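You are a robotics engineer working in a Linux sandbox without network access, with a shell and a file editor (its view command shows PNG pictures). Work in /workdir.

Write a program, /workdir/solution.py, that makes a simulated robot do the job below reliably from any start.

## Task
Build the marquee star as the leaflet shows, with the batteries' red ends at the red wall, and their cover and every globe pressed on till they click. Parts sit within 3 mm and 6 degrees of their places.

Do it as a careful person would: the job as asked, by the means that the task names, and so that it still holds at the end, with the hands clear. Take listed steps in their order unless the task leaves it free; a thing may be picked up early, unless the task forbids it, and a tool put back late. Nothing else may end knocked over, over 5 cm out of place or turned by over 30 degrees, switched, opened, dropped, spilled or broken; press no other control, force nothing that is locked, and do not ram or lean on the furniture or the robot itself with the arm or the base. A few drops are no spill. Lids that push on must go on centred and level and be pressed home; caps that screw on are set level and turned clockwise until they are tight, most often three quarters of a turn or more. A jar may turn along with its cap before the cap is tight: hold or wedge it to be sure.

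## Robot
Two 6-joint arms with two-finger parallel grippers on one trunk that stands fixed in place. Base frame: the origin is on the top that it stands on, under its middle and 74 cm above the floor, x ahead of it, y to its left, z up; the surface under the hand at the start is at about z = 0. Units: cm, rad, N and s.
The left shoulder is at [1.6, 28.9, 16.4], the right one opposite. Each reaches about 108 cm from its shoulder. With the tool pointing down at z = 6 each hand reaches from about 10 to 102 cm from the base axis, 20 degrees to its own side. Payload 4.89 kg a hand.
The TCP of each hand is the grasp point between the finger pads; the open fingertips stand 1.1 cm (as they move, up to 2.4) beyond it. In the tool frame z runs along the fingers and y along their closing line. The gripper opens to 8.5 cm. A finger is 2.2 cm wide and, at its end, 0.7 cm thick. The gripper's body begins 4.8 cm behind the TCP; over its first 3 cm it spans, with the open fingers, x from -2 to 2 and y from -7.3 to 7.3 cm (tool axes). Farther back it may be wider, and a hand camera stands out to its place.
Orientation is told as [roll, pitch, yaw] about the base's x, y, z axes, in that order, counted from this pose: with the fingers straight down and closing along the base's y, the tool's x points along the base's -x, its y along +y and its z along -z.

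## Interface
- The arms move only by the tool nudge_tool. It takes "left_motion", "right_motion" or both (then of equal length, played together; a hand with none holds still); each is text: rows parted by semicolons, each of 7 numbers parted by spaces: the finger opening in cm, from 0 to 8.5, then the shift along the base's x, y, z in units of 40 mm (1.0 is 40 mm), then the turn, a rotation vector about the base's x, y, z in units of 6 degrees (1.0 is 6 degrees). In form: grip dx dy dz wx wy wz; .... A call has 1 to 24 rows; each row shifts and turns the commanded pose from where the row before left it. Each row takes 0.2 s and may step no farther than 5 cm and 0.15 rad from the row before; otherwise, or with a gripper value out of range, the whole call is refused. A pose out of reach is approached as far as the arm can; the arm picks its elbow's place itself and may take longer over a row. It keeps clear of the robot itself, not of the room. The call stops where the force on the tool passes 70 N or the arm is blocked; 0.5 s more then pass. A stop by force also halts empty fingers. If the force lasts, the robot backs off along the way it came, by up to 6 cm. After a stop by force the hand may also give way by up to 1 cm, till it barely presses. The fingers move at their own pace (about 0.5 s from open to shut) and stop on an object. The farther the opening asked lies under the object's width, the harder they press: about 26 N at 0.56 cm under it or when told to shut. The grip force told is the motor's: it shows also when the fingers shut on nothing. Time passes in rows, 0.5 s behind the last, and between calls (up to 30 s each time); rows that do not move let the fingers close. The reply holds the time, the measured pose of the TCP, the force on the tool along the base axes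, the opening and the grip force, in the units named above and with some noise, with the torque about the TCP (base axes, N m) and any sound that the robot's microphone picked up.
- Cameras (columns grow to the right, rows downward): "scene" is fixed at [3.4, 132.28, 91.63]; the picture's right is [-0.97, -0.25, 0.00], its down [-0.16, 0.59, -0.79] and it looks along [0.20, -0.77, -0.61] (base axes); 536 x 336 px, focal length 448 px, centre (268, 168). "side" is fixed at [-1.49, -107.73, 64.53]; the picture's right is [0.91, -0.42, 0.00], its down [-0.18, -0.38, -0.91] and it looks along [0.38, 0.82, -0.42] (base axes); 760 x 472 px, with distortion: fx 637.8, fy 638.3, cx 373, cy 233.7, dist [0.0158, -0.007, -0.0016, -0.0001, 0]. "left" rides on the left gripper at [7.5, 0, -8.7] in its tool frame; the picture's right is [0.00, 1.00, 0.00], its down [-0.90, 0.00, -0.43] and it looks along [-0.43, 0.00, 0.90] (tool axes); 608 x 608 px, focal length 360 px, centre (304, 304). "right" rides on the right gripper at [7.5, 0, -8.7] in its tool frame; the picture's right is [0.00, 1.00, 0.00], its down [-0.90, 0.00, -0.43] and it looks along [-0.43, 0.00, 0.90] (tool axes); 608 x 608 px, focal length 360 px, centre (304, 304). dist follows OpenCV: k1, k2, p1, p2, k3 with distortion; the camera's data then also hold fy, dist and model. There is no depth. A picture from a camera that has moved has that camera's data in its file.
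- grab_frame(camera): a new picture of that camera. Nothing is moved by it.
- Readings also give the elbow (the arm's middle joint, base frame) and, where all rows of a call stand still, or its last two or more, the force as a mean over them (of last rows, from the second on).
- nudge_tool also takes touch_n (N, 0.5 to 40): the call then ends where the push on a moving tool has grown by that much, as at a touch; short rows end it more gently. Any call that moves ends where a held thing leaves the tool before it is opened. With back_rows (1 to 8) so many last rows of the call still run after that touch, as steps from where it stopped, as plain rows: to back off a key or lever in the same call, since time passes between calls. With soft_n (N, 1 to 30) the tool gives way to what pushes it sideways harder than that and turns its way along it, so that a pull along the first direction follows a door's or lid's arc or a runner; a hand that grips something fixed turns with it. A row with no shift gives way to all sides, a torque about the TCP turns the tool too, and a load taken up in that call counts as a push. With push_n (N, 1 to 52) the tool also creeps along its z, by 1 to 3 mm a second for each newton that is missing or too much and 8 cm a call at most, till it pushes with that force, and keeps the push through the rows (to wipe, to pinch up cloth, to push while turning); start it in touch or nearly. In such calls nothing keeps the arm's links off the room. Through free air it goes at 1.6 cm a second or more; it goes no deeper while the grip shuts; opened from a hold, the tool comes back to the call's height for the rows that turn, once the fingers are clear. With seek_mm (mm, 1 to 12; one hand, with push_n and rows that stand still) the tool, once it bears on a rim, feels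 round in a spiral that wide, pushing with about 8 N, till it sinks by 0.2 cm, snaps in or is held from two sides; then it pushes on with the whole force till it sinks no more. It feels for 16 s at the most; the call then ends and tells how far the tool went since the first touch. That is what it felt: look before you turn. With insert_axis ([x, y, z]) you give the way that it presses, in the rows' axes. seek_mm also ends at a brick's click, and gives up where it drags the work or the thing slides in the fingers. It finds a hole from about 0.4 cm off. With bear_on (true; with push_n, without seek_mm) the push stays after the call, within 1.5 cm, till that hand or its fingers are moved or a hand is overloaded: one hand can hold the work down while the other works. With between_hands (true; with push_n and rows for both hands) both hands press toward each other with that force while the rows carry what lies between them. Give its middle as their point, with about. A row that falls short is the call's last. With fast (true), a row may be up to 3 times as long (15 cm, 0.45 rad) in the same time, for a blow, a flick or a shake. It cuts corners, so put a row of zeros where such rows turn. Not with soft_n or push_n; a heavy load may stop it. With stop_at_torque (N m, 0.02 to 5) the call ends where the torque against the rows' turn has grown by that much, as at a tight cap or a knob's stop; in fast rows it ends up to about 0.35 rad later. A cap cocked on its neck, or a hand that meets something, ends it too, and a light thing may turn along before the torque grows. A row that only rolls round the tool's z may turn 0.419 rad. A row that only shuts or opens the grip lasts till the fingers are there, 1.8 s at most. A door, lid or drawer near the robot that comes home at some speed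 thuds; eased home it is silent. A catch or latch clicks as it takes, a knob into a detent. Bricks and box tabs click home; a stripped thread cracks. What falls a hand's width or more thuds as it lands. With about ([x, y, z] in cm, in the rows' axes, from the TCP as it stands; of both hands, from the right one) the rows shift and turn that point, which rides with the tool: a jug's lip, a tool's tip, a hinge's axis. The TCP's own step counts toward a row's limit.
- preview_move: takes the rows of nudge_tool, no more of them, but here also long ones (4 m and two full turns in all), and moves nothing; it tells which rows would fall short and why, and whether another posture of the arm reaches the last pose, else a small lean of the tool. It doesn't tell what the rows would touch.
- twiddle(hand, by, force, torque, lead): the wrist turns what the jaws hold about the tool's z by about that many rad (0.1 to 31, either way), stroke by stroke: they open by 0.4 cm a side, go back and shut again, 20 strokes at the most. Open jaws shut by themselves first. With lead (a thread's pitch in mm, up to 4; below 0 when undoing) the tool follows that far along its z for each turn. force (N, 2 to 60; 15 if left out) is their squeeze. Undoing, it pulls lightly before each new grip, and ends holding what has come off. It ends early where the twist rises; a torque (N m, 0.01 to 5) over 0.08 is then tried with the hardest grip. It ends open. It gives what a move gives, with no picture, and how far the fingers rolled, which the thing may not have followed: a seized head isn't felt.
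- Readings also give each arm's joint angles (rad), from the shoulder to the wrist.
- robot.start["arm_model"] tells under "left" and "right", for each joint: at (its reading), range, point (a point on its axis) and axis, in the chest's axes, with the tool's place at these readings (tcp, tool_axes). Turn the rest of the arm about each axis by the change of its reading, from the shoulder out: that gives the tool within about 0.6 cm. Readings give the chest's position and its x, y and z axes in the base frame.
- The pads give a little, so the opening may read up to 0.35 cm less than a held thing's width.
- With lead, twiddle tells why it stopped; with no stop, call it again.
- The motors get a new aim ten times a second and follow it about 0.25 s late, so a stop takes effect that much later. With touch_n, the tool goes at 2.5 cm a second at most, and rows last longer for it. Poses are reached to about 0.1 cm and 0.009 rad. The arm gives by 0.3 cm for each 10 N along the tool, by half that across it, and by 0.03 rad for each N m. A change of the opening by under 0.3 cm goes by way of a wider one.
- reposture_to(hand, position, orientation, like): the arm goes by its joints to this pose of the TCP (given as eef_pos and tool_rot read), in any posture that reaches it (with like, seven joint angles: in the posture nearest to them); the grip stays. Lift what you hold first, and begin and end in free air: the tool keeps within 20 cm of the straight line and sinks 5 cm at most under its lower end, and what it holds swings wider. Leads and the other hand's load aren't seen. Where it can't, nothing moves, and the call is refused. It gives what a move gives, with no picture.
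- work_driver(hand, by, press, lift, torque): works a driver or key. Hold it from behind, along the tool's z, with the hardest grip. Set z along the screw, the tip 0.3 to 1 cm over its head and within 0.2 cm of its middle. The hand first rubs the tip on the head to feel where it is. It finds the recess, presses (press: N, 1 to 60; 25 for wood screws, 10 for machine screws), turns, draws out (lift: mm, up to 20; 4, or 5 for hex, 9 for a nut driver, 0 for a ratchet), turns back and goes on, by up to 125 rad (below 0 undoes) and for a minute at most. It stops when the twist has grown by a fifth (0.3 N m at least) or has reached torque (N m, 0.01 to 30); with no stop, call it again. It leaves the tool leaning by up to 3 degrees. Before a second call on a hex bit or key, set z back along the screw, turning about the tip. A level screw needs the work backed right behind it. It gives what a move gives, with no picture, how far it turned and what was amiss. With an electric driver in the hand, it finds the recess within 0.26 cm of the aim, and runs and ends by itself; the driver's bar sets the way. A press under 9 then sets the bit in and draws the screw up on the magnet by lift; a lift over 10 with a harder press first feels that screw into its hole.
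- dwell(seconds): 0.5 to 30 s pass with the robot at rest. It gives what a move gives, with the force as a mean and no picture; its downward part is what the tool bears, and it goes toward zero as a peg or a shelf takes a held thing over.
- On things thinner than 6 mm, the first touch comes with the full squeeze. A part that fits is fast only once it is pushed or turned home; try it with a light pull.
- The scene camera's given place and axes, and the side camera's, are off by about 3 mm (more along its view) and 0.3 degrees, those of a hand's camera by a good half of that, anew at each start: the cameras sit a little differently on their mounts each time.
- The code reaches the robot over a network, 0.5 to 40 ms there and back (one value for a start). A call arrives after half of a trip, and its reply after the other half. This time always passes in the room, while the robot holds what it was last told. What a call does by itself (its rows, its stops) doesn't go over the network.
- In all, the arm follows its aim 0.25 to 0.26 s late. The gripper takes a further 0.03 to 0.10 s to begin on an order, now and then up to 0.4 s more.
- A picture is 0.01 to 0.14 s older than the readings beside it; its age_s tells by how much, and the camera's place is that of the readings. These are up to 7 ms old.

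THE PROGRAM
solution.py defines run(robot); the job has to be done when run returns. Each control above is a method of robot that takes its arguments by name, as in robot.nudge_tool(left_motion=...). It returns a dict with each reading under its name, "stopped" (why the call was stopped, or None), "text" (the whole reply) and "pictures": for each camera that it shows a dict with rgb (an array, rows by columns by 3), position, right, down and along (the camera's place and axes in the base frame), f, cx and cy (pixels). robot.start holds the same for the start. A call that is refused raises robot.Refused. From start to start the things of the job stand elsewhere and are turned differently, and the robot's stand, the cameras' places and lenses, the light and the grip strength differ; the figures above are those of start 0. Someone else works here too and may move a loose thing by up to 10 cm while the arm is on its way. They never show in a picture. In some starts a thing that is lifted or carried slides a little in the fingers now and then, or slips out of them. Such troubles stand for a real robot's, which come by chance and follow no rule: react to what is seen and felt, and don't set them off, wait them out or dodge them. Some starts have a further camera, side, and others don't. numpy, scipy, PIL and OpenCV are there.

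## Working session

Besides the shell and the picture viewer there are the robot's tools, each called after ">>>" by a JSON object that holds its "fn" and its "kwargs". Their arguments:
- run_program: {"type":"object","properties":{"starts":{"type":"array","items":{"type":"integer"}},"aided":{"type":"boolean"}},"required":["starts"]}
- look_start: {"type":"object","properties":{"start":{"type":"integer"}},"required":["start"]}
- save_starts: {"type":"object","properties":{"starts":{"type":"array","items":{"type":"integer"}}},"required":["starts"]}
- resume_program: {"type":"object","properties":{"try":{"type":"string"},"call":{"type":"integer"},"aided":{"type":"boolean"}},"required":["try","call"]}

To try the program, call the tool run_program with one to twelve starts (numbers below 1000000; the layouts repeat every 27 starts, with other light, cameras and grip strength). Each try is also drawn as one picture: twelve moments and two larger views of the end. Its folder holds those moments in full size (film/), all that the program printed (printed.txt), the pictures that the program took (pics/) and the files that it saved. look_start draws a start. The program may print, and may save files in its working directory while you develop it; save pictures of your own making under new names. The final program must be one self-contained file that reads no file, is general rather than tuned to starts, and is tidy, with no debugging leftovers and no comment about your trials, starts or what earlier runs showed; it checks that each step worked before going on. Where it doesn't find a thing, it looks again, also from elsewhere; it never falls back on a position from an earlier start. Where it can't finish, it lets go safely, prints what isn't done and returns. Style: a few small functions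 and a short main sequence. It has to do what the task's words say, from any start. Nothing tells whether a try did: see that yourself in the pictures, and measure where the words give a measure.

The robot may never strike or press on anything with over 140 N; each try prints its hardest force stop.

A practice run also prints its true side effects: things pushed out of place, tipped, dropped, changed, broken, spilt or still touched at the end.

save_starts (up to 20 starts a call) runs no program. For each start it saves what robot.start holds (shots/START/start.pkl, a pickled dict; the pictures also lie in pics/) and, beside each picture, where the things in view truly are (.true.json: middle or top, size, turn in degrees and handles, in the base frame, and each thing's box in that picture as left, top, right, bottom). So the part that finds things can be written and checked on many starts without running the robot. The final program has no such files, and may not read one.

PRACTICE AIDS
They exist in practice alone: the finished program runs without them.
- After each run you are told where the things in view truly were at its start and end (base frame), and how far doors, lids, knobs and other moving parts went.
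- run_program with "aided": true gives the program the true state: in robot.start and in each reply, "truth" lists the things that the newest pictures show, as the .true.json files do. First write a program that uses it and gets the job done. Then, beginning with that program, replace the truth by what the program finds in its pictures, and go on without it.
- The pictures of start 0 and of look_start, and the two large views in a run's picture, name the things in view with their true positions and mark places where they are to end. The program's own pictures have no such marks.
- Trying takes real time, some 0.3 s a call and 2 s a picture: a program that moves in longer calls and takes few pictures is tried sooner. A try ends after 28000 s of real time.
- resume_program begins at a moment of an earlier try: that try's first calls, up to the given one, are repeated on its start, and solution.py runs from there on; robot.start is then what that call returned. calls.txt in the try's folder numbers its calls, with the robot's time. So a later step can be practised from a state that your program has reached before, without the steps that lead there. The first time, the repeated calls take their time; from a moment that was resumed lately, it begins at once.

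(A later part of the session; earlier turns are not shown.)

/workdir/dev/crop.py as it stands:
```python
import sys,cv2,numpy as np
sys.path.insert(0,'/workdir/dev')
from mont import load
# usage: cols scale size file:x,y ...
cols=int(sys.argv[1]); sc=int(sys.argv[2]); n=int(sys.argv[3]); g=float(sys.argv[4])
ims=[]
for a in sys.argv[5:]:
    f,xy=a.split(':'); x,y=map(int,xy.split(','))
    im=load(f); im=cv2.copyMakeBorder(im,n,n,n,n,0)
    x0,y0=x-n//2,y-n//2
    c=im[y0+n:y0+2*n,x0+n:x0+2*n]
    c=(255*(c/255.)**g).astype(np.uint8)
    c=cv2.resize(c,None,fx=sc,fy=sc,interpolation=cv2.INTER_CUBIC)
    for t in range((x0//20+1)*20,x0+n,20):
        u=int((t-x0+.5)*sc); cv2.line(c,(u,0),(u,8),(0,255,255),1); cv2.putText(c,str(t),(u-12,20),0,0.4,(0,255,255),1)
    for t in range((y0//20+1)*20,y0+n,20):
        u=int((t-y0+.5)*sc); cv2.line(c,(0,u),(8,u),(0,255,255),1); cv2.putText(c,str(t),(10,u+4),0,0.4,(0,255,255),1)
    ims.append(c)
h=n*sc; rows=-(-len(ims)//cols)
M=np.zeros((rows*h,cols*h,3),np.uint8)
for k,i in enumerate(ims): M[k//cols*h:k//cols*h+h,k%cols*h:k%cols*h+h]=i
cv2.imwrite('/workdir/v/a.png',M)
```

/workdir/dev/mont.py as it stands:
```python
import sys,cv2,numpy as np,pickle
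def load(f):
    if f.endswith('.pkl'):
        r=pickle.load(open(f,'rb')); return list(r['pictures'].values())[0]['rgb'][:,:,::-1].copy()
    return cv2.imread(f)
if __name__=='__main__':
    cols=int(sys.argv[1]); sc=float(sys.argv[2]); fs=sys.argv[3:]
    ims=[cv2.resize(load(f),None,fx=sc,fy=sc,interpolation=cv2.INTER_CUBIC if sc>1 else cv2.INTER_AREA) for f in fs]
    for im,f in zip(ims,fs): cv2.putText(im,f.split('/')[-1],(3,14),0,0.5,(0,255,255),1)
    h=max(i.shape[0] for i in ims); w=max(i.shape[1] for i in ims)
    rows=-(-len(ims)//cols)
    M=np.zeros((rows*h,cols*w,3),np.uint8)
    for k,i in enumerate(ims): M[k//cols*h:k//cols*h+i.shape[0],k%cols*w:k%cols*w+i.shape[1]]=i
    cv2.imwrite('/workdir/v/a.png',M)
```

View /workdir/v/a.png

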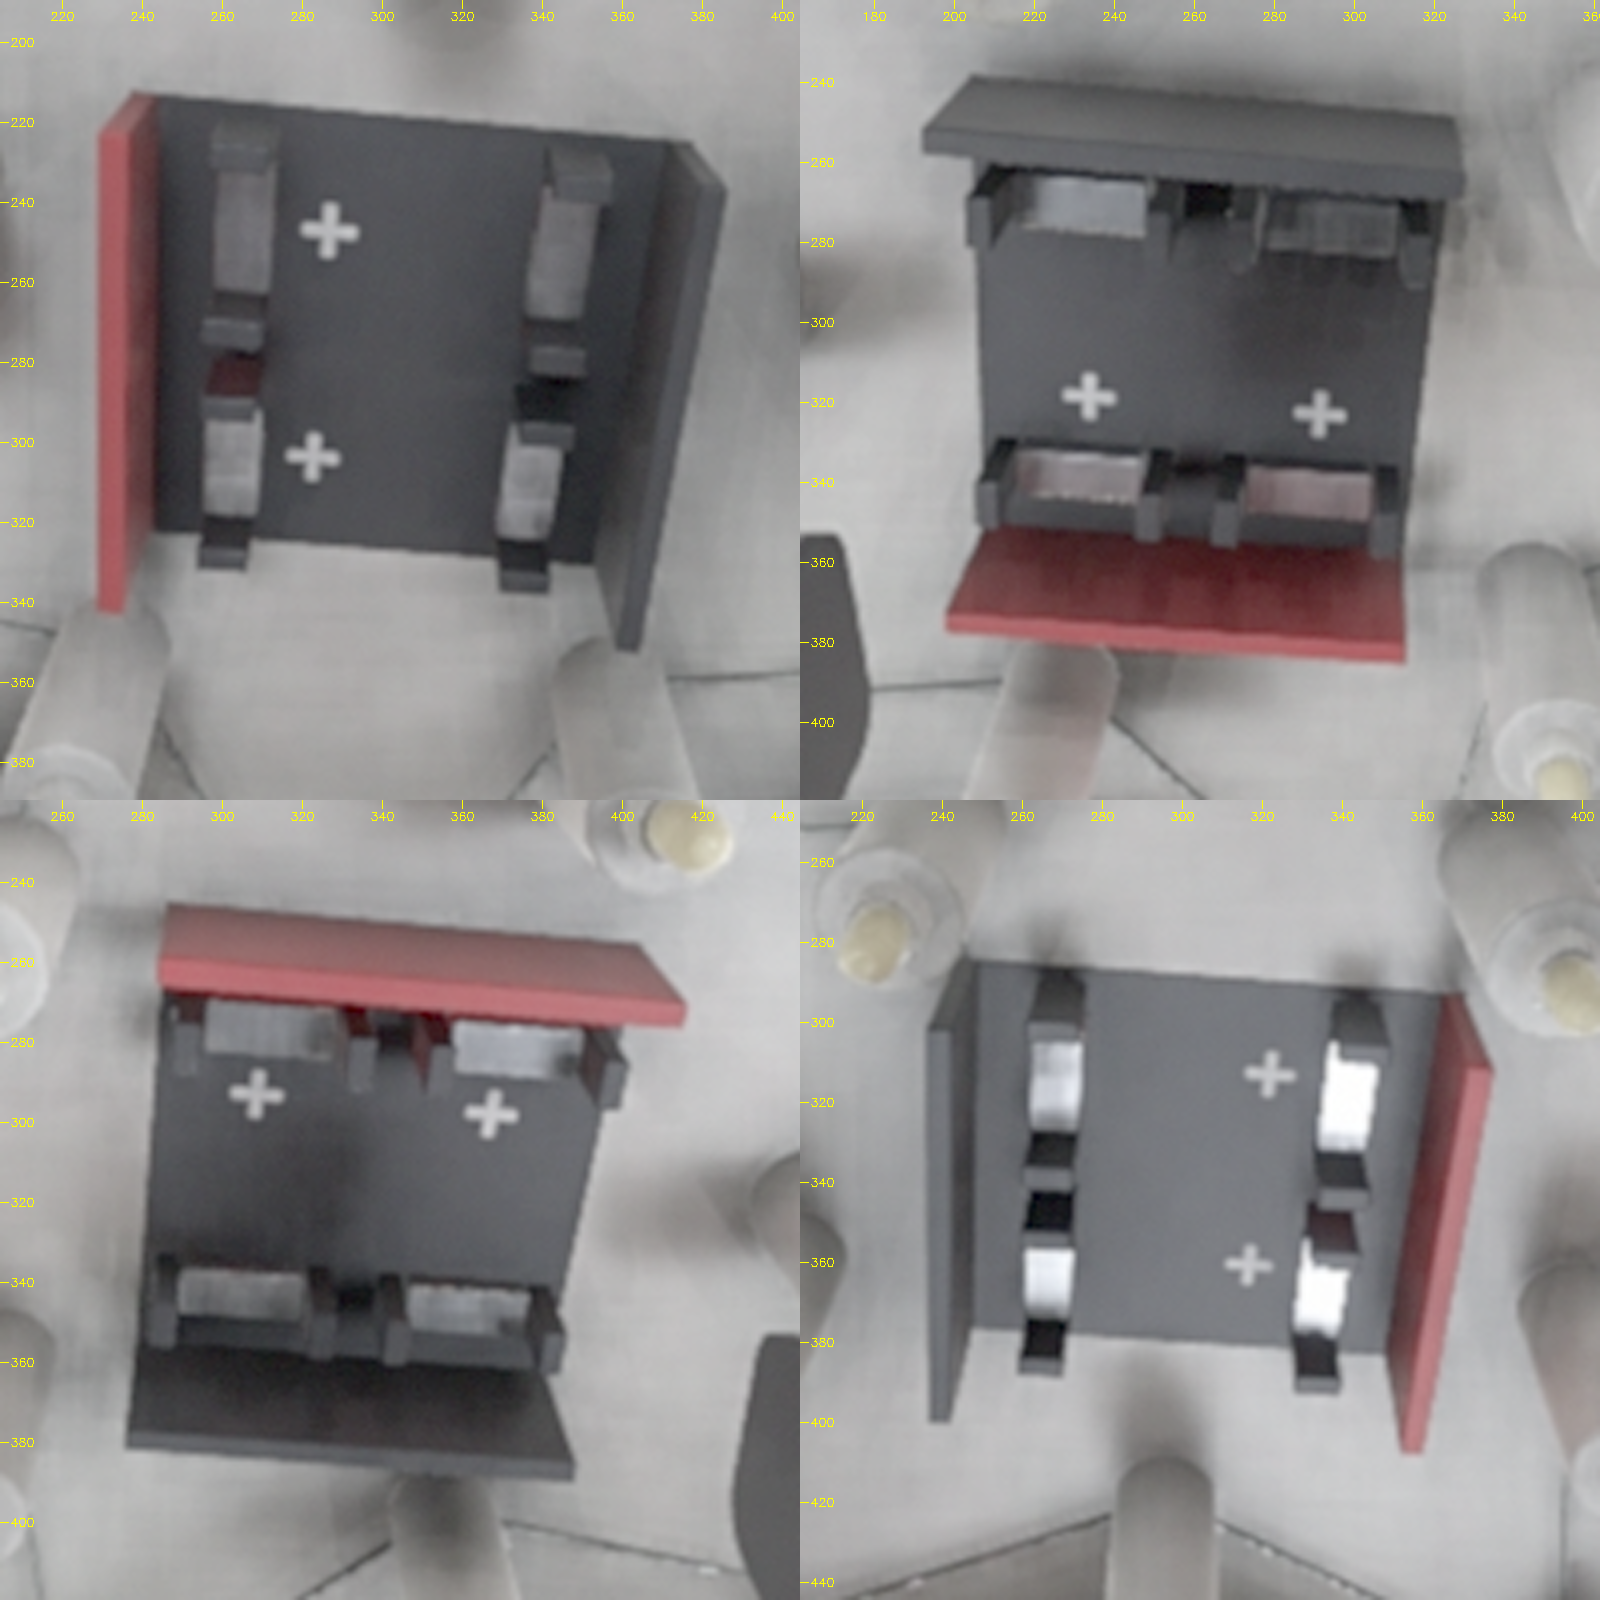

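```bash
cd /workdir; cat > dev/tri.py <<'E'
import pickle,numpy as np,cv2
from scipy.optimize import least_squares
from scipy.spatial.transform import Rotation as Rot
D='runs/003_start0/'
P={n:pickle.load(open(D+n+'.pkl','rb'))['pictures']['right'] for n in ['s0','s1','s2','s3','s4','s5']}
org={'s2':(205,190,0,0),'s3':(162,220,800,0),'s4':(245,220,0,800),'s5':(205,245,800,800)}
def px(n,X,Y):
    o=org[n]; return (o[0]+(X-o[2])/4, o[1]+(Y-o[3])/4)
obs={
 'plusA':dict(s2=(329,231),s3=(1089,396),s4=(491,1114),s5=(1249,1265)),
 'plusB':dict(s2=(313,457),s3=(1320,414),s4=(256,1094),s5=(1270,1074)),
 'red_top_out_A':dict(s2=(100,134),s3=(945,629),s4=(686,1003),s5=(1421,1453)),
 'red_top_in_A':dict(s2=(128,137),s3=(949,613),s4=(684,1027),s5=(1401,1452)),
 'red_top_out_B':dict(s2=(98,611),s3=(1406,663),s4=(158,958),s5=(1494,1070)),
 'red_top_in_B':dict(s2=(122,613),s3=(1405,646),s4=(158,985),s5=(1470,1069)),
 'blk_top_out_A':dict(s2=(728,189),s3=(923,129),s4=(574,1481),s5=(929,1421)),
 'blk_top_out_B':dict(s2=(640,652),s3=(1465,173),s4=(126,1447),s5=(927,1032)),
 'red_bot_out_A':dict(s2=(134,91),s4=(638,944)),
 'cr_redA_outer':dict(s2=(240,151),s3=(989,504),s4=(609,1090),s5=(1317,1385)),
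 'cr_redA_inner':dict(s2=(233,333),s3=(1150,519),s4=(439,1075),s5=(1332,1252)),
 'cr_redB_inner':dict(s2=(228,408),s3=(1225,525),s4=(361,1069),s5=(1342,1197)),
 'cr_redB_outer':dict(s2=(223,558),s3=(1385,537),s4=(185,1054),s5=(1364,1052)),
 'cr_blkA_outer':dict(s2=(582,180),s3=(980,221),s4=(550,1352),s5=(1041,1368)),
 'cr_blkA_inner':dict(s2=(558,361),s3=(1158,233),s4=(396,1345),s5=(1048,1238)),
 'cr_blkB_inner':dict(s2=(546,436),s3=(1243,245),s4=(322,1339),s5=(1050,1180)),
 'cr_blkB_outer':dict(s2=(523,583),s3=(1418,262),s4=(164,1326),s5=(1053,1029)),
 'pad_redA':dict(s2=(243,235),s3=(1082,476),s4=(518,1050),s5=(1320,1293)),
 'pad_blkB':dict(s2=(530,480),s3=(1333,226),s4=(242,1293),s5=(1056,1082)),
}
obs={k:{n:px(n,*v) for n,v in o.items()} for k,o in obs.items()}
# LED centres by colour
def proj(p,X,c):
    A=np.array([p['right'],p['down'],p['along']]); 
    v=Rot.from_rotvec(c[3:]).as_matrix()@(A@(X-p['position'])-c[:3])
    return np.array([304+p['f']*v[0]/v[2],304+p['f']*v[1]/v[2]])
from scipy import ndimage as ni
c0=np.zeros(6)
for n,p in P.items():
    lab=cv2.cvtColor(p['rgb'],cv2.COLOR_RGB2LAB).astype(float)
    m=(cv2.GaussianBlur(lab[...,2],(0,0),1)>128+11)
    l,k=ni.label(m); cs=np.array([ni.center_of_mass(l==i)[::-1] for i in range(1,k+1) if 8<(l==i).sum()<900])+.5
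    for i in range(10):
        r=10.0 if i%2==0 else 4.7; a=np.radians(-5+36*i)
        q=proj(p,np.array([31.8+r*np.cos(a),16+r*np.sin(a),4.3]),c0)
        d=np.linalg.norm(cs-q,axis=1)
        if d.min()<25 and 20<cs[d.argmin()][1] and 20<cs[d.argmin()][0]<590: obs.setdefault('led%d'%i,{})[n]=cs[d.argmin()]
K=list(obs)
def res(x):
    c=x[:6]; X=x[6:].reshape(-1,3)
    return np.concatenate([proj(P[n],X[i],c)-uv for i,k in enumerate(K) for n,uv in obs[k].items()]+[c[:3]/.17*.5,c[3:]/.003*.5])
x0=np.r_[c0,np.tile([32,16,2.],len(K))]
s=least_squares(res,x0,loss='soft_l1'); print('cam',s.x[:6].round(4),'rms',np.sqrt(np.mean(s.fun**2)))
X=s.x[6:].reshape(-1,3)
L=np.array([X[K.index('led%d'%i)] for i in range(10)]); c=L.mean(0); print('centre',c)
a=np.angle(np.sum((L[:,0]-c[0]+1j*(L[:,1]-c[1]))*np.exp(-1j*np.radians(36*np.arange(10))))); print(np.degrees(a))
Rz=Rot.from_euler('z',-a).as_matrix()
for k,x in zip(K,X):
    v=Rz@(x-[c[0],c[1],0]); print(k,v.round(2),round(np.hypot(*v[:2]),2),len(obs[k]))
np.save('v/cam.npy',np.r_[s.x[:6],c,a])
E
python3 dev/tri.py; cd runs/003_start0; python3 ../../dev/crop.py 3 4 140 0.7 s2.pkl:290,440 s5.pkl:290,480 s3.pkl:315,500 a2.pkl:345,385 a1.pkl:405,490 a3.pkl:310,190 f2.pkl:305,460 a2.pkl:200,310 s7.pkl:304,370
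```

```text
cam [ 0.0329  0.2034  0.1038 -0.0013  0.0012  0.0021] rms 0.48485416443692064Traceback (most recent call last):
  File "/workdir/dev/tri.py", line 54, in <module>
    L=np.array([X[K.index('led%d'%i)] for i in range(10)]); c=L.mean(0); print('centre',c)
                  ~~~~~~~^^^^^^^^^^^
ValueError: 'led5' is not in list
```

View /workdir/v/a.png

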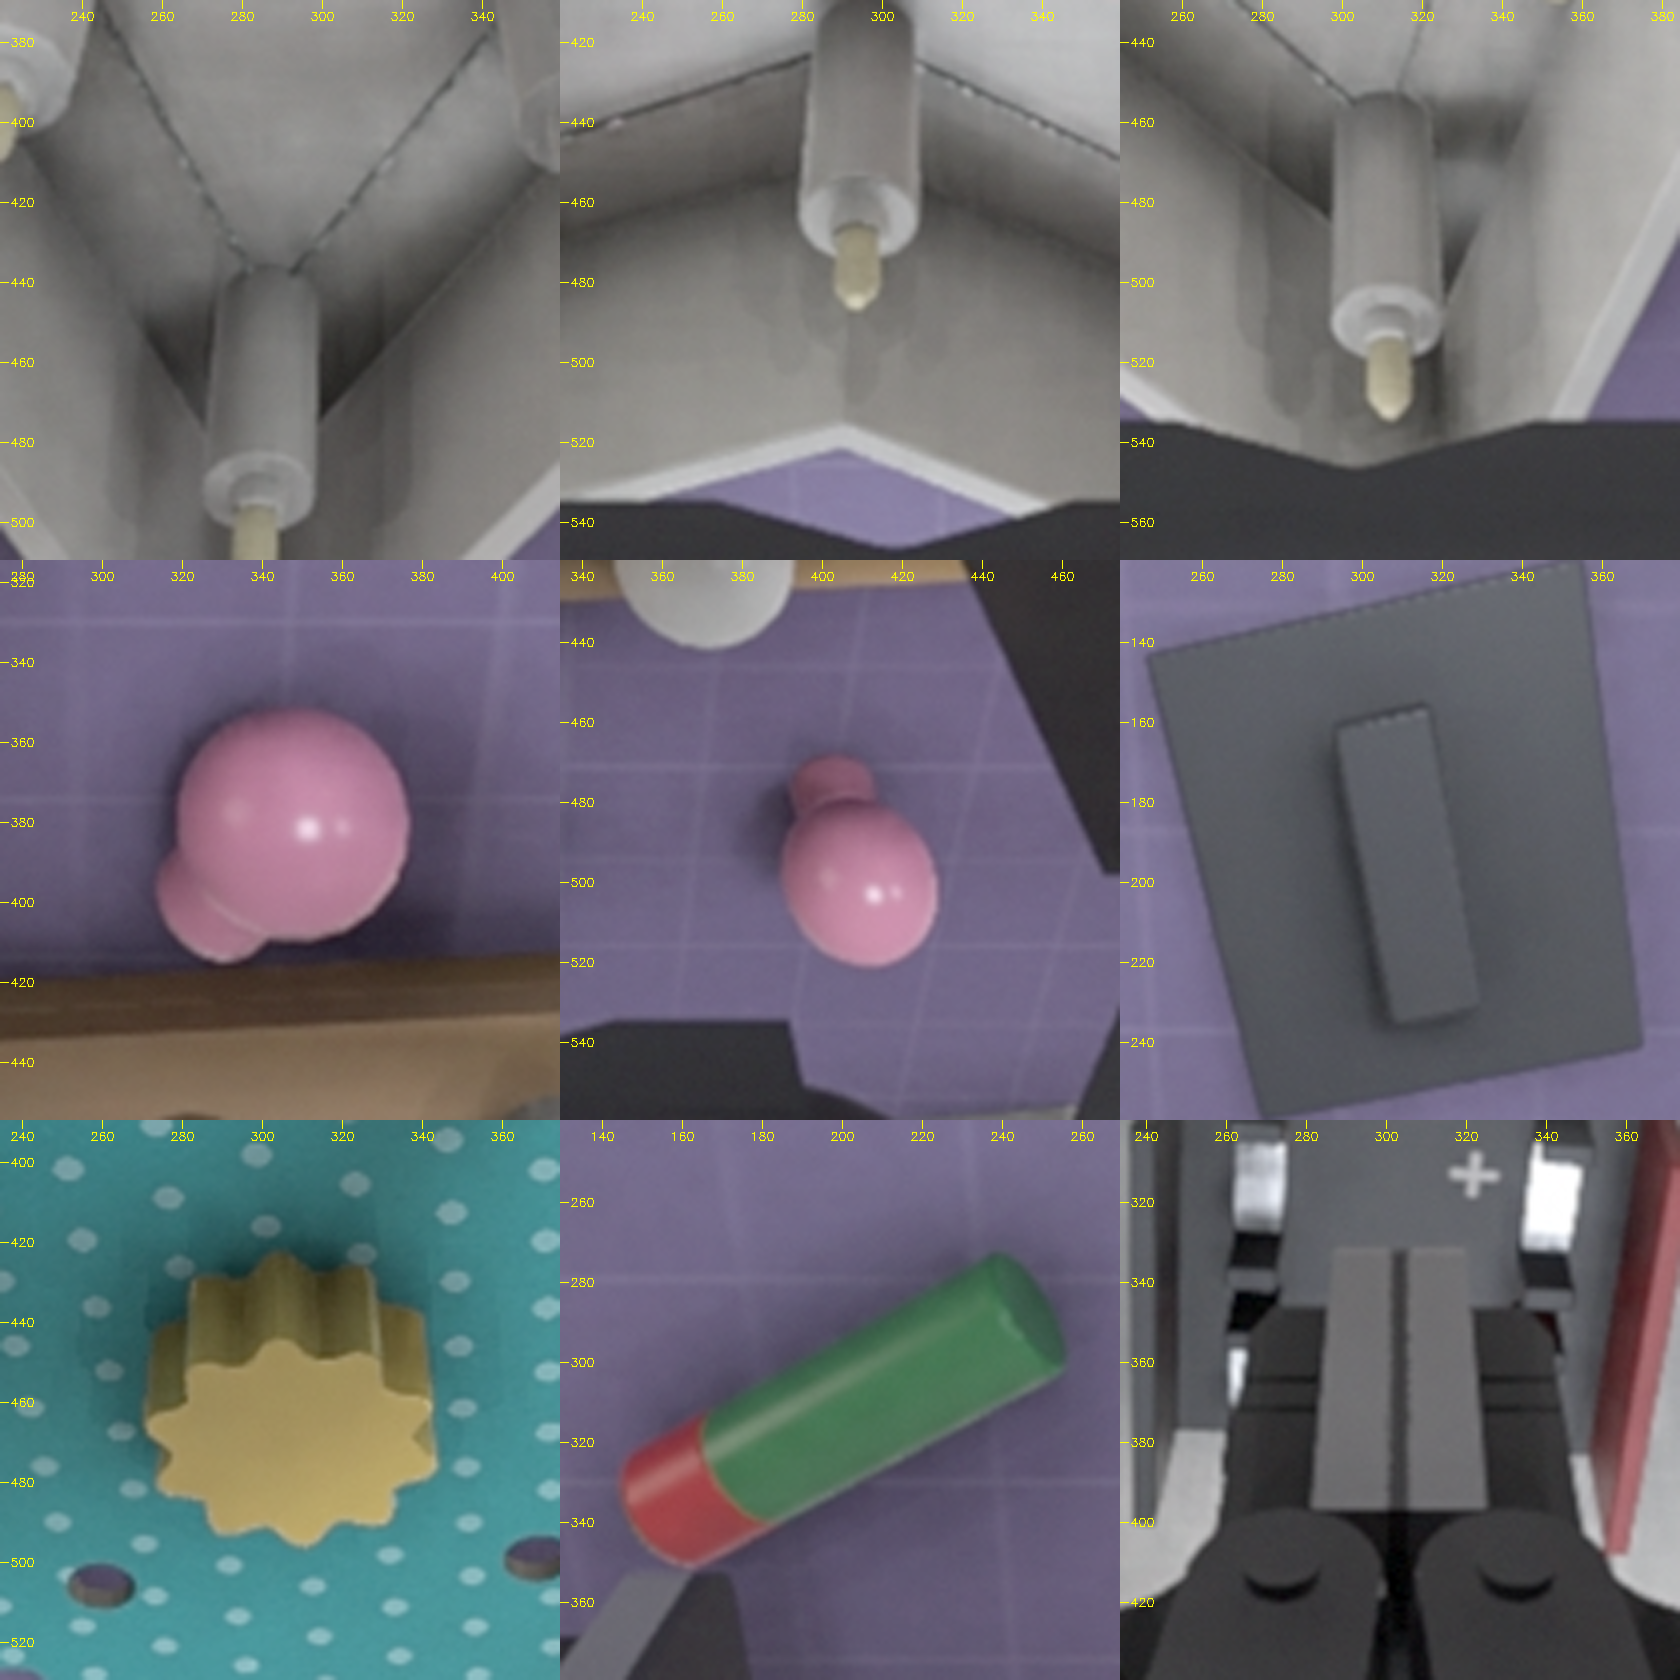

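```bash
cd /workdir; sed -i 's/31.8+r\*np.cos(a),16+r\*np.sin(a)/30.3+r*np.cos(a),16.1+r*np.sin(a)/' dev/tri.py; python3 dev/tri.py
```

```text
cam [ 1.520e-02  1.554e-01  1.584e-01 -1.900e-03  1.000e-04  2.100e-03] rms 0.4806190766183513
centre [30.36307372 16.16145703  4.23112751]
-5.088348223569496
plusA [-1.28 -0.78  0.57] 1.5 4
plusB [ 1.41 -0.78  0.57] 1.61 4
red_top_out_A [-2.55 -2.91  2.36] 3.87 4
red_top_in_A [-2.54 -2.66  2.37] 3.68 4
red_top_out_B [ 2.58 -2.91  2.38] 3.89 4
red_top_in_B [ 2.56 -2.65  2.41] 3.69 4
blk_top_out_A [-2.56  2.92  2.38] 3.88 4
blk_top_out_B [2.56 2.92 2.39] 3.88 4
red_bot_out_A [-2.55 -2.91  0.51] 3.87 2
cr_redA_outer [-2.25 -1.67  1.61] 2.81 4
cr_redA_inner [-0.41 -1.67  1.63] 1.71 4
cr_redB_inner [ 0.43 -1.67  1.66] 1.73 4
cr_redB_outer [ 2.26 -1.67  1.64] 2.81 4
cr_blkA_outer [-2.28  1.7   1.56] 2.84 4
cr_blkA_inner [-0.42  1.72  1.61] 1.77 4
cr_blkB_inner [0.44 1.7  1.67] 1.75 4
cr_blkB_outer [2.27 1.69 1.63] 2.83 4
pad_redA [-1.32 -1.68  0.95] 2.14 4
pad_blkB [1.34 1.7  0.88] 2.17 4
led0 [10.27  0.    4.24] 10.27 6
led1 [4.2  3.06 4.21] 5.19 6
led2 [3.17 9.76 4.28] 10.26 5
led3 [-1.6   4.92  4.23] 5.18 6
led4 [-8.3   6.03  4.25] 10.26 4
led5 [-5.18 -0.    4.23] 5.18 6
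led6 [-8.32 -6.04  4.21] 10.28 3
led7 [-1.6  -4.93  4.22] 5.18 6
led8 [ 3.17 -9.76  4.23] 10.26 6
led9 [ 4.19 -3.05  4.21] 5.18 6
```

```bash
cd /workdir; cat > dev/truth.py <<'E'
import json,glob,numpy as np
def things(s):
    T={}
    for f in glob.glob(f'/workdir/shots/{s}/pics/*.true.json'):
        for t in json.load(open(f))['things']:
            T[(t['name'],tuple(t['centre']))]=t
    return list(T.values())
E
cat > dev/lay.py <<'E'
import sys; sys.path.insert(0,'dev')
from truth import *
import cv2
ims=[]
for s in range(27):
    T=things(s); out=[]
    S=2.9
    im=np.full((int(85*S),int(145*S),3),255,np.uint8)
    q=lambda p:(int((78-p[1])*S),int((78-p[0])*S))
    for c,r in (((6,42),7.5),((6,-42),7.5),((0,0),4)): cv2.circle(im,q(c),int(r*S),(90,90,90),-1)
    for t in T:
        c=np.array(t['centre']); n=t['name']; a=np.radians(t['yaw'])
        if 'star' in n and 'leaf' not in n:
            R=15.5 if 'marq' in n else 14.4; a+=np.pi/2
            c=c[:2]-R*.0955*np.array([np.cos(a),np.sin(a)])
            cv2.polylines(im,[np.array([q(c+(R if i%2==0 else R*.47)*np.array([np.cos(a+i*np.pi/5),np.sin(a+i*np.pi/5)])) for i in range(10)])],True,(0,0,0) if R>15 else (160,160,0),1)
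        elif 'globe' in n: cv2.circle(im,q(c),4,(200,100,255) if 'pink' in n else (160,160,160),-1 if not t['tilt'] else 1)
        else:
            u=np.array([np.cos(a),np.sin(a)])*t['size'][0]/2; v=np.array([-np.sin(a),np.cos(a)])*t['size'][1]/2
            cv2.polylines(im,[np.array([q(c[:2]+i*u+j*v) for i,j in((1,1),(1,-1),(-1,-1),(-1,1))])],True,(0,150,0) if 'green' in n else (0,0,0),1)
        d=c[:2]-[6,-42]
        if np.hypot(*d)<24: out.append((n[:7],round(float(np.hypot(*d)),1),int(np.degrees(np.arctan2(d[1],d[0])))))
        if np.hypot(*c[:2])<15: out.append(('POST',n[:7],c[:2].tolist()))
    print(s,out)
    cv2.putText(im,str(s),(3,14),0,.5,(0,0,255)); im[-1]=0; im[:,-1]=0; ims.append(im)
ims.append(ims[0]*0)
cv2.imwrite('v/a.png',np.vstack([np.hstack(ims[i*4:i*4+4]) for i in range(7)]))
E
python3 dev/lay.py
```

```text
0 [('green b', 23.6, 40)]
1 [('POST', 'battery', [10.8, -8.5])]
2 [('green b', 16.1, 66), ('POST', 'green b', [5.4, -9.3]), ('battery', 21.2, 37)]
3 [('green b', 20.9, 35)]
4 [('POST', 'green b', [7.7, -11.2]), ('green b', 13.7, 45), ('battery', 22.8, 38), ('white g', 23.4, 4)]
5 [('POST', 'green b', [6.9, -7.2]), ('battery', 16.4, 66), ('white g', 19.1, 8)]
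6 [('green b', 14.6, 74), ('white g', 19.3, 47), ('pink gl', 23.2, 26)]
7 [('battery', 22.6, 46)]
8 [('POST', 'green b', [6.5, -12.8]), ('battery', 21.8, 73)]
9 []
10 [('green b', 11.7, -37), ('green b', 15.1, 97), ('battery', 16.1, 8), ('white g', 22.2, 1), ('pink gl', 21.1, -14)]
11 [('white g', 20.1, 56)]
12 [('pink gl', 19.3, 20)]
13 [('green b', 19.9, 43), ('white g', 16.4, 27)]
14 [('POST', 'green b', [11.6, -8.2]), ('green b', 18.3, 53)]
15 [('POST', 'green b', [10.4, 6.9]), ('green b', 16.8, 42), ('battery', 23.6, 69)]
16 [('battery', 18.5, 105), ('POST', 'white g', [6.4, -12.9]), ('pink gl', 12.0, 43), ('white g', 22.3, 82), ('white g', 15.2, 1)]
17 [('POST', 'green b', [11.0, 4.5]), ('green b', 21.3, 15), ('battery', 15.2, 53)]
18 []
19 [('battery', 17.3, 51)]
20 [('POST', 'green b', [8.5, -0.7]), ('POST', 'green b', [8.3, -7.0]), ('battery', 20.7, 69)]
21 [('green b', 21.3, 40), ('green b', 19.9, 68)]
22 [('POST', 'green b', [9.1, 1.7]), ('battery', 21.2, 58)]
23 [('POST', 'green b', [13.1, 0.3]), ('white g', 18.0, 36)]
24 [('white g', 22.0, 48)]
25 [('POST', 'green b', [11.0, -6.9])]
26 [('POST', 'battery', [13.0, -3.7])]
```

View /workdir/v/a.png

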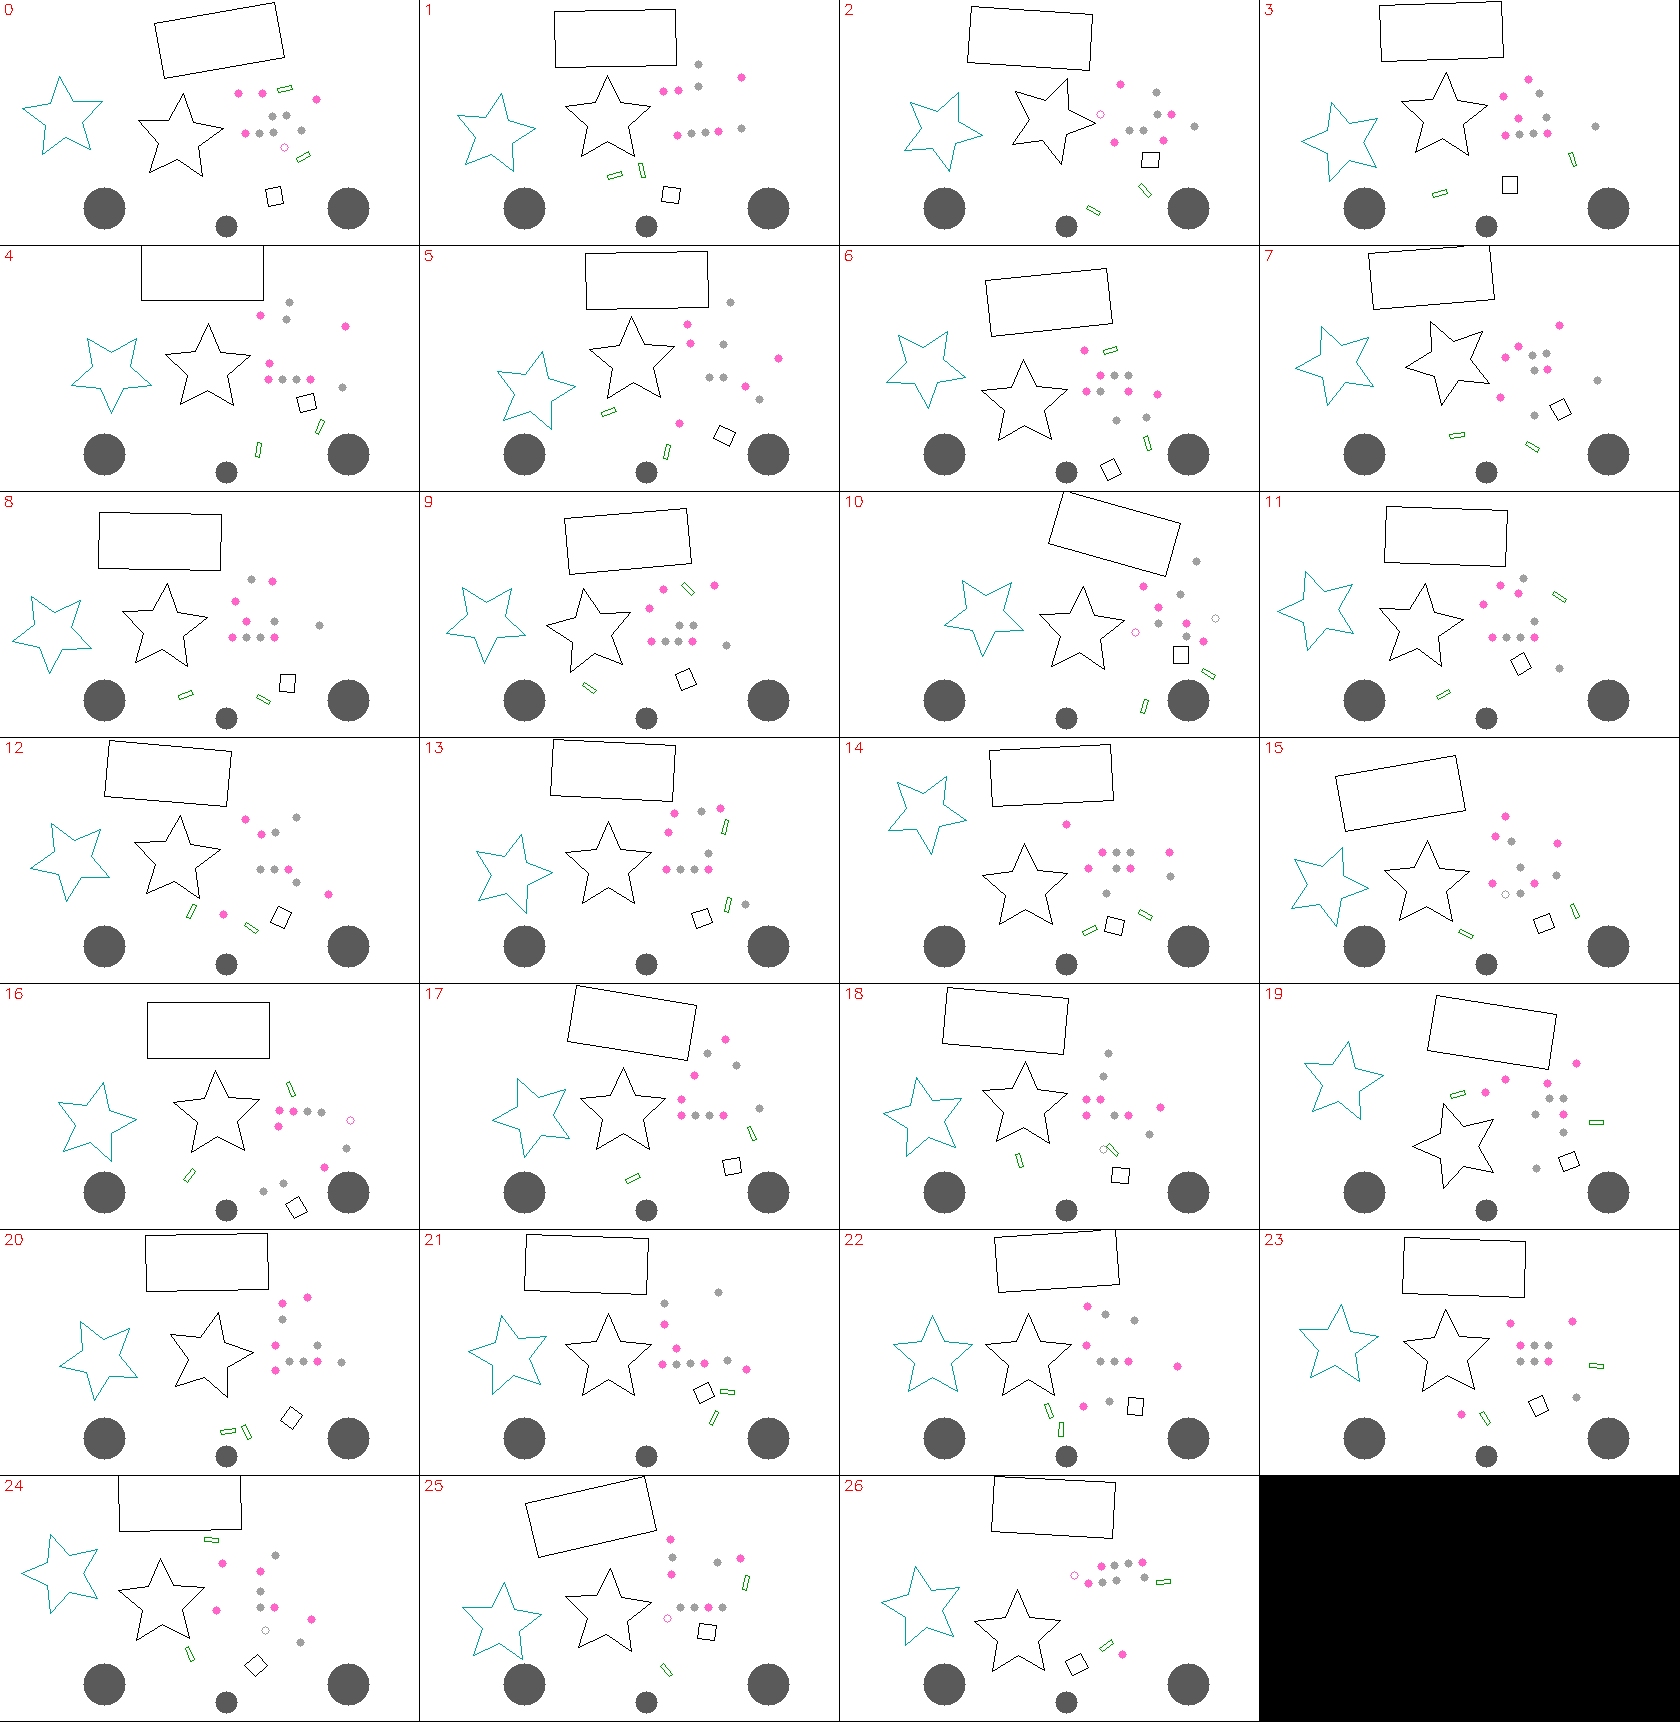

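```bash
cd /workdir; python3 dev/mont.py 3 0.8 shots/{1,2,3,4,5,6,7,8,10,11,16,20}/pics/000_side.png; python3 -c "
import pickle
for s in range(27):
    st=pickle.load(open(f'shots/{s}/start.pkl','rb')); print(s,st['pictures']['side']['position'],st['pictures']['side']['rgb'].shape, st['right_joint angles'],st['arm_model']['right']['point'][0],st['arm_model']['left']['point'][0])"
```

```text
0 [  -1.49 -107.73   64.53] (472, 760, 3) [-0.119, -0.01, 0.0, 1.831, 1.82, 1.571, -0.119] [6.0, -42.0, 0.0] [6.0, 42.0, 0.0]
1 [-10.17 112.23  44.75] (472, 760, 3) [0.061, 0.063, 0.0, 1.682, 1.744, 1.571, 0.063] [6.0, -42.0, 0.0] [6.0, 42.0, 0.0]
2 [ -35.92 -107.29   74.56] (472, 760, 3) [-0.321, -0.124, 0.0, 1.742, 1.62, 1.571, -0.321] [6.0, -42.0, 0.0] [6.0, 42.0, 0.0]
3 [ -5.17 -79.12  46.4 ] (472, 760, 3) [0.143, 0.14, 0.0, 1.494, 1.632, 1.571, 0.143] [6.0, -42.0, 0.0] [6.0, 42.0, 0.0]
4 [ 1.09 96.79 60.05] (472, 760, 3) [-0.424, 0.049, 0.0, 1.698, 1.747, 1.571, -0.424] [6.0, -42.0, 0.0] [6.0, 42.0, 0.0]
5 [ 12.87 -87.24  58.55] (472, 760, 3) [-0.136, -0.182, 0.0, 1.733, 1.552, 1.571, -0.136] [6.0, -42.0, 0.0] [6.0, 42.0, 0.0]
6 [-19.27  36.1  153.76] (472, 760, 3) [-0.241, 0.12, 0.0, 1.461, 1.581, 1.571, -0.241] [6.0, -42.0, 0.0] [6.0, 42.0, 0.0]
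7 [   6.39 -119.46   46.26] (472, 760, 3) [0.037, -0.119, 0.0, 1.85, 1.733, 1.571, 0.037] [6.0, -42.0, 0.0] [6.0, 42.0, 0.0]
8 [-20.3  147.39  70.94] (472, 760, 3) [0.239, 0.084, 0.0, 1.646, 1.73, 1.571, 0.239] [6.0, -42.0, 0.0] [6.0, 42.0, 0.0]
9 [-23.06 -92.21  71.44] (472, 760, 3) [0.248, 0.082, 0.0, 1.538, 1.618, 1.571, 0.248] [6.0, -42.0, 0.0] [6.0, 42.0, 0.0]
10 [25.82 87.69 50.77] (472, 760, 3) [-1.646, -0.265, 0.0, 1.977, 1.712, 1.571, -1.646] [6.0, -42.0, 0.0] [6.0, 42.0, 0.0]
11 [ -0.9  116.77  45.78] (472, 760, 3) [0.068, 0.314, 0.0, 1.459, 1.772, 1.571, 0.068] [6.0, -42.0, 0.0] [6.0, 42.0, 0.0]
12 [ -9.31   6.6  111.87] (472, 760, 3) [0.23, 0.08, 0.0, 1.689, 1.77, 1.571, 0.23] [6.0, -42.0, 0.0] [6.0, 42.0, 0.0]
13 [  9.14 -74.59  58.63] (472, 760, 3) [-0.033, -0.194, 0.0, 1.731, 1.538, 1.571, -0.033] [6.0, -42.0, 0.0] [6.0, 42.0, 0.0]
14 [  8.73 -90.07  35.7 ] (472, 760, 3) [-0.154, 0.148, 0.0, 1.566, 1.716, 1.573, -0.154] [6.0, -42.0, 0.0] [6.0, 42.0, 0.0]
15 [-14.25  16.97 116.97] (472, 760, 3) [-0.063, 0.194, 0.0, 1.614, 1.808, 1.571, -0.063] [6.0, -42.0, 0.0] [6.0, 42.0, 0.0]
16 [ -8.2   18.35 121.53] (472, 760, 3) [-0.227, 0.037, 0.0, 1.73, 1.765, 1.571, -0.227] [6.0, -42.0, 0.0] [6.0, 42.0, 0.0]
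17 [ 38.68 -93.99  33.01] (472, 760, 3) [-0.442, -0.271, 0.0, 2.044, 1.773, 1.571, -0.442] [6.0, -42.0, 0.0] [6.0, 42.0, 0.0]
18 [  8.14 137.77  67.71] (472, 760, 3) [0.157, -0.014, 0.0, 1.616, 1.604, 1.569, 0.157] [6.0, -42.0, 0.0] [6.0, 42.0, 0.0]
19 [ 52.21 -88.17  35.25] (472, 760, 3) [-0.387, -0.269, 0.0, 1.963, 1.695, 1.571, -0.387] [6.0, -42.0, 0.0] [6.0, 42.0, 0.0]
20 [ -30.46 -106.45   71.  ] (472, 760, 3) [-0.339, -0.255, 0.0, 1.976, 1.721, 1.571, -0.339] [6.0, -42.0, 0.0] [6.0, 42.0, 0.0]
21 [ -38.31 -140.62   63.06] (472, 760, 3) [-0.026, -0.07, 0.0, 1.695, 1.625, 1.571, -0.026] [6.0, -42.0, 0.0] [6.0, 42.0, 0.0]
22 [ 54.78 100.55  51.81] (472, 760, 3) [-0.054, 0.113, 0.0, 1.491, 1.604, 1.571, -0.054] [6.0, -42.0, 0.0] [6.0, 42.0, 0.0]
23 [ -31.53 -155.79   68.47] (472, 760, 3) [-0.166, 0.185, 0.0, 1.44, 1.625, 1.573, -0.166] [6.0, -42.0, 0.0] [6.0, 42.0, 0.0]
24 [  2.63 -65.28  58.16] (472, 760, 3) [0.211, 0.044, 0.0, 1.511, 1.553, 1.571, 0.211] [6.0, -42.0, 0.0] [6.0, 42.0, 0.0]
25 [ 30.55 147.42  44.45] (472, 760, 3) [-0.36, -0.147, 0.0, 1.946, 1.801, 1.571, -0.36] [6.0, -42.0, 0.0] [6.0, 42.0, 0.0]
26 [ 11.88 -78.59  51.96] (472, 760, 3) [0.03, -0.124, 0.0, 1.862, 1.738, 1.571, 0.03] [6.0, -42.0, 0.0] [6.0, 42.0, 0.0]
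```

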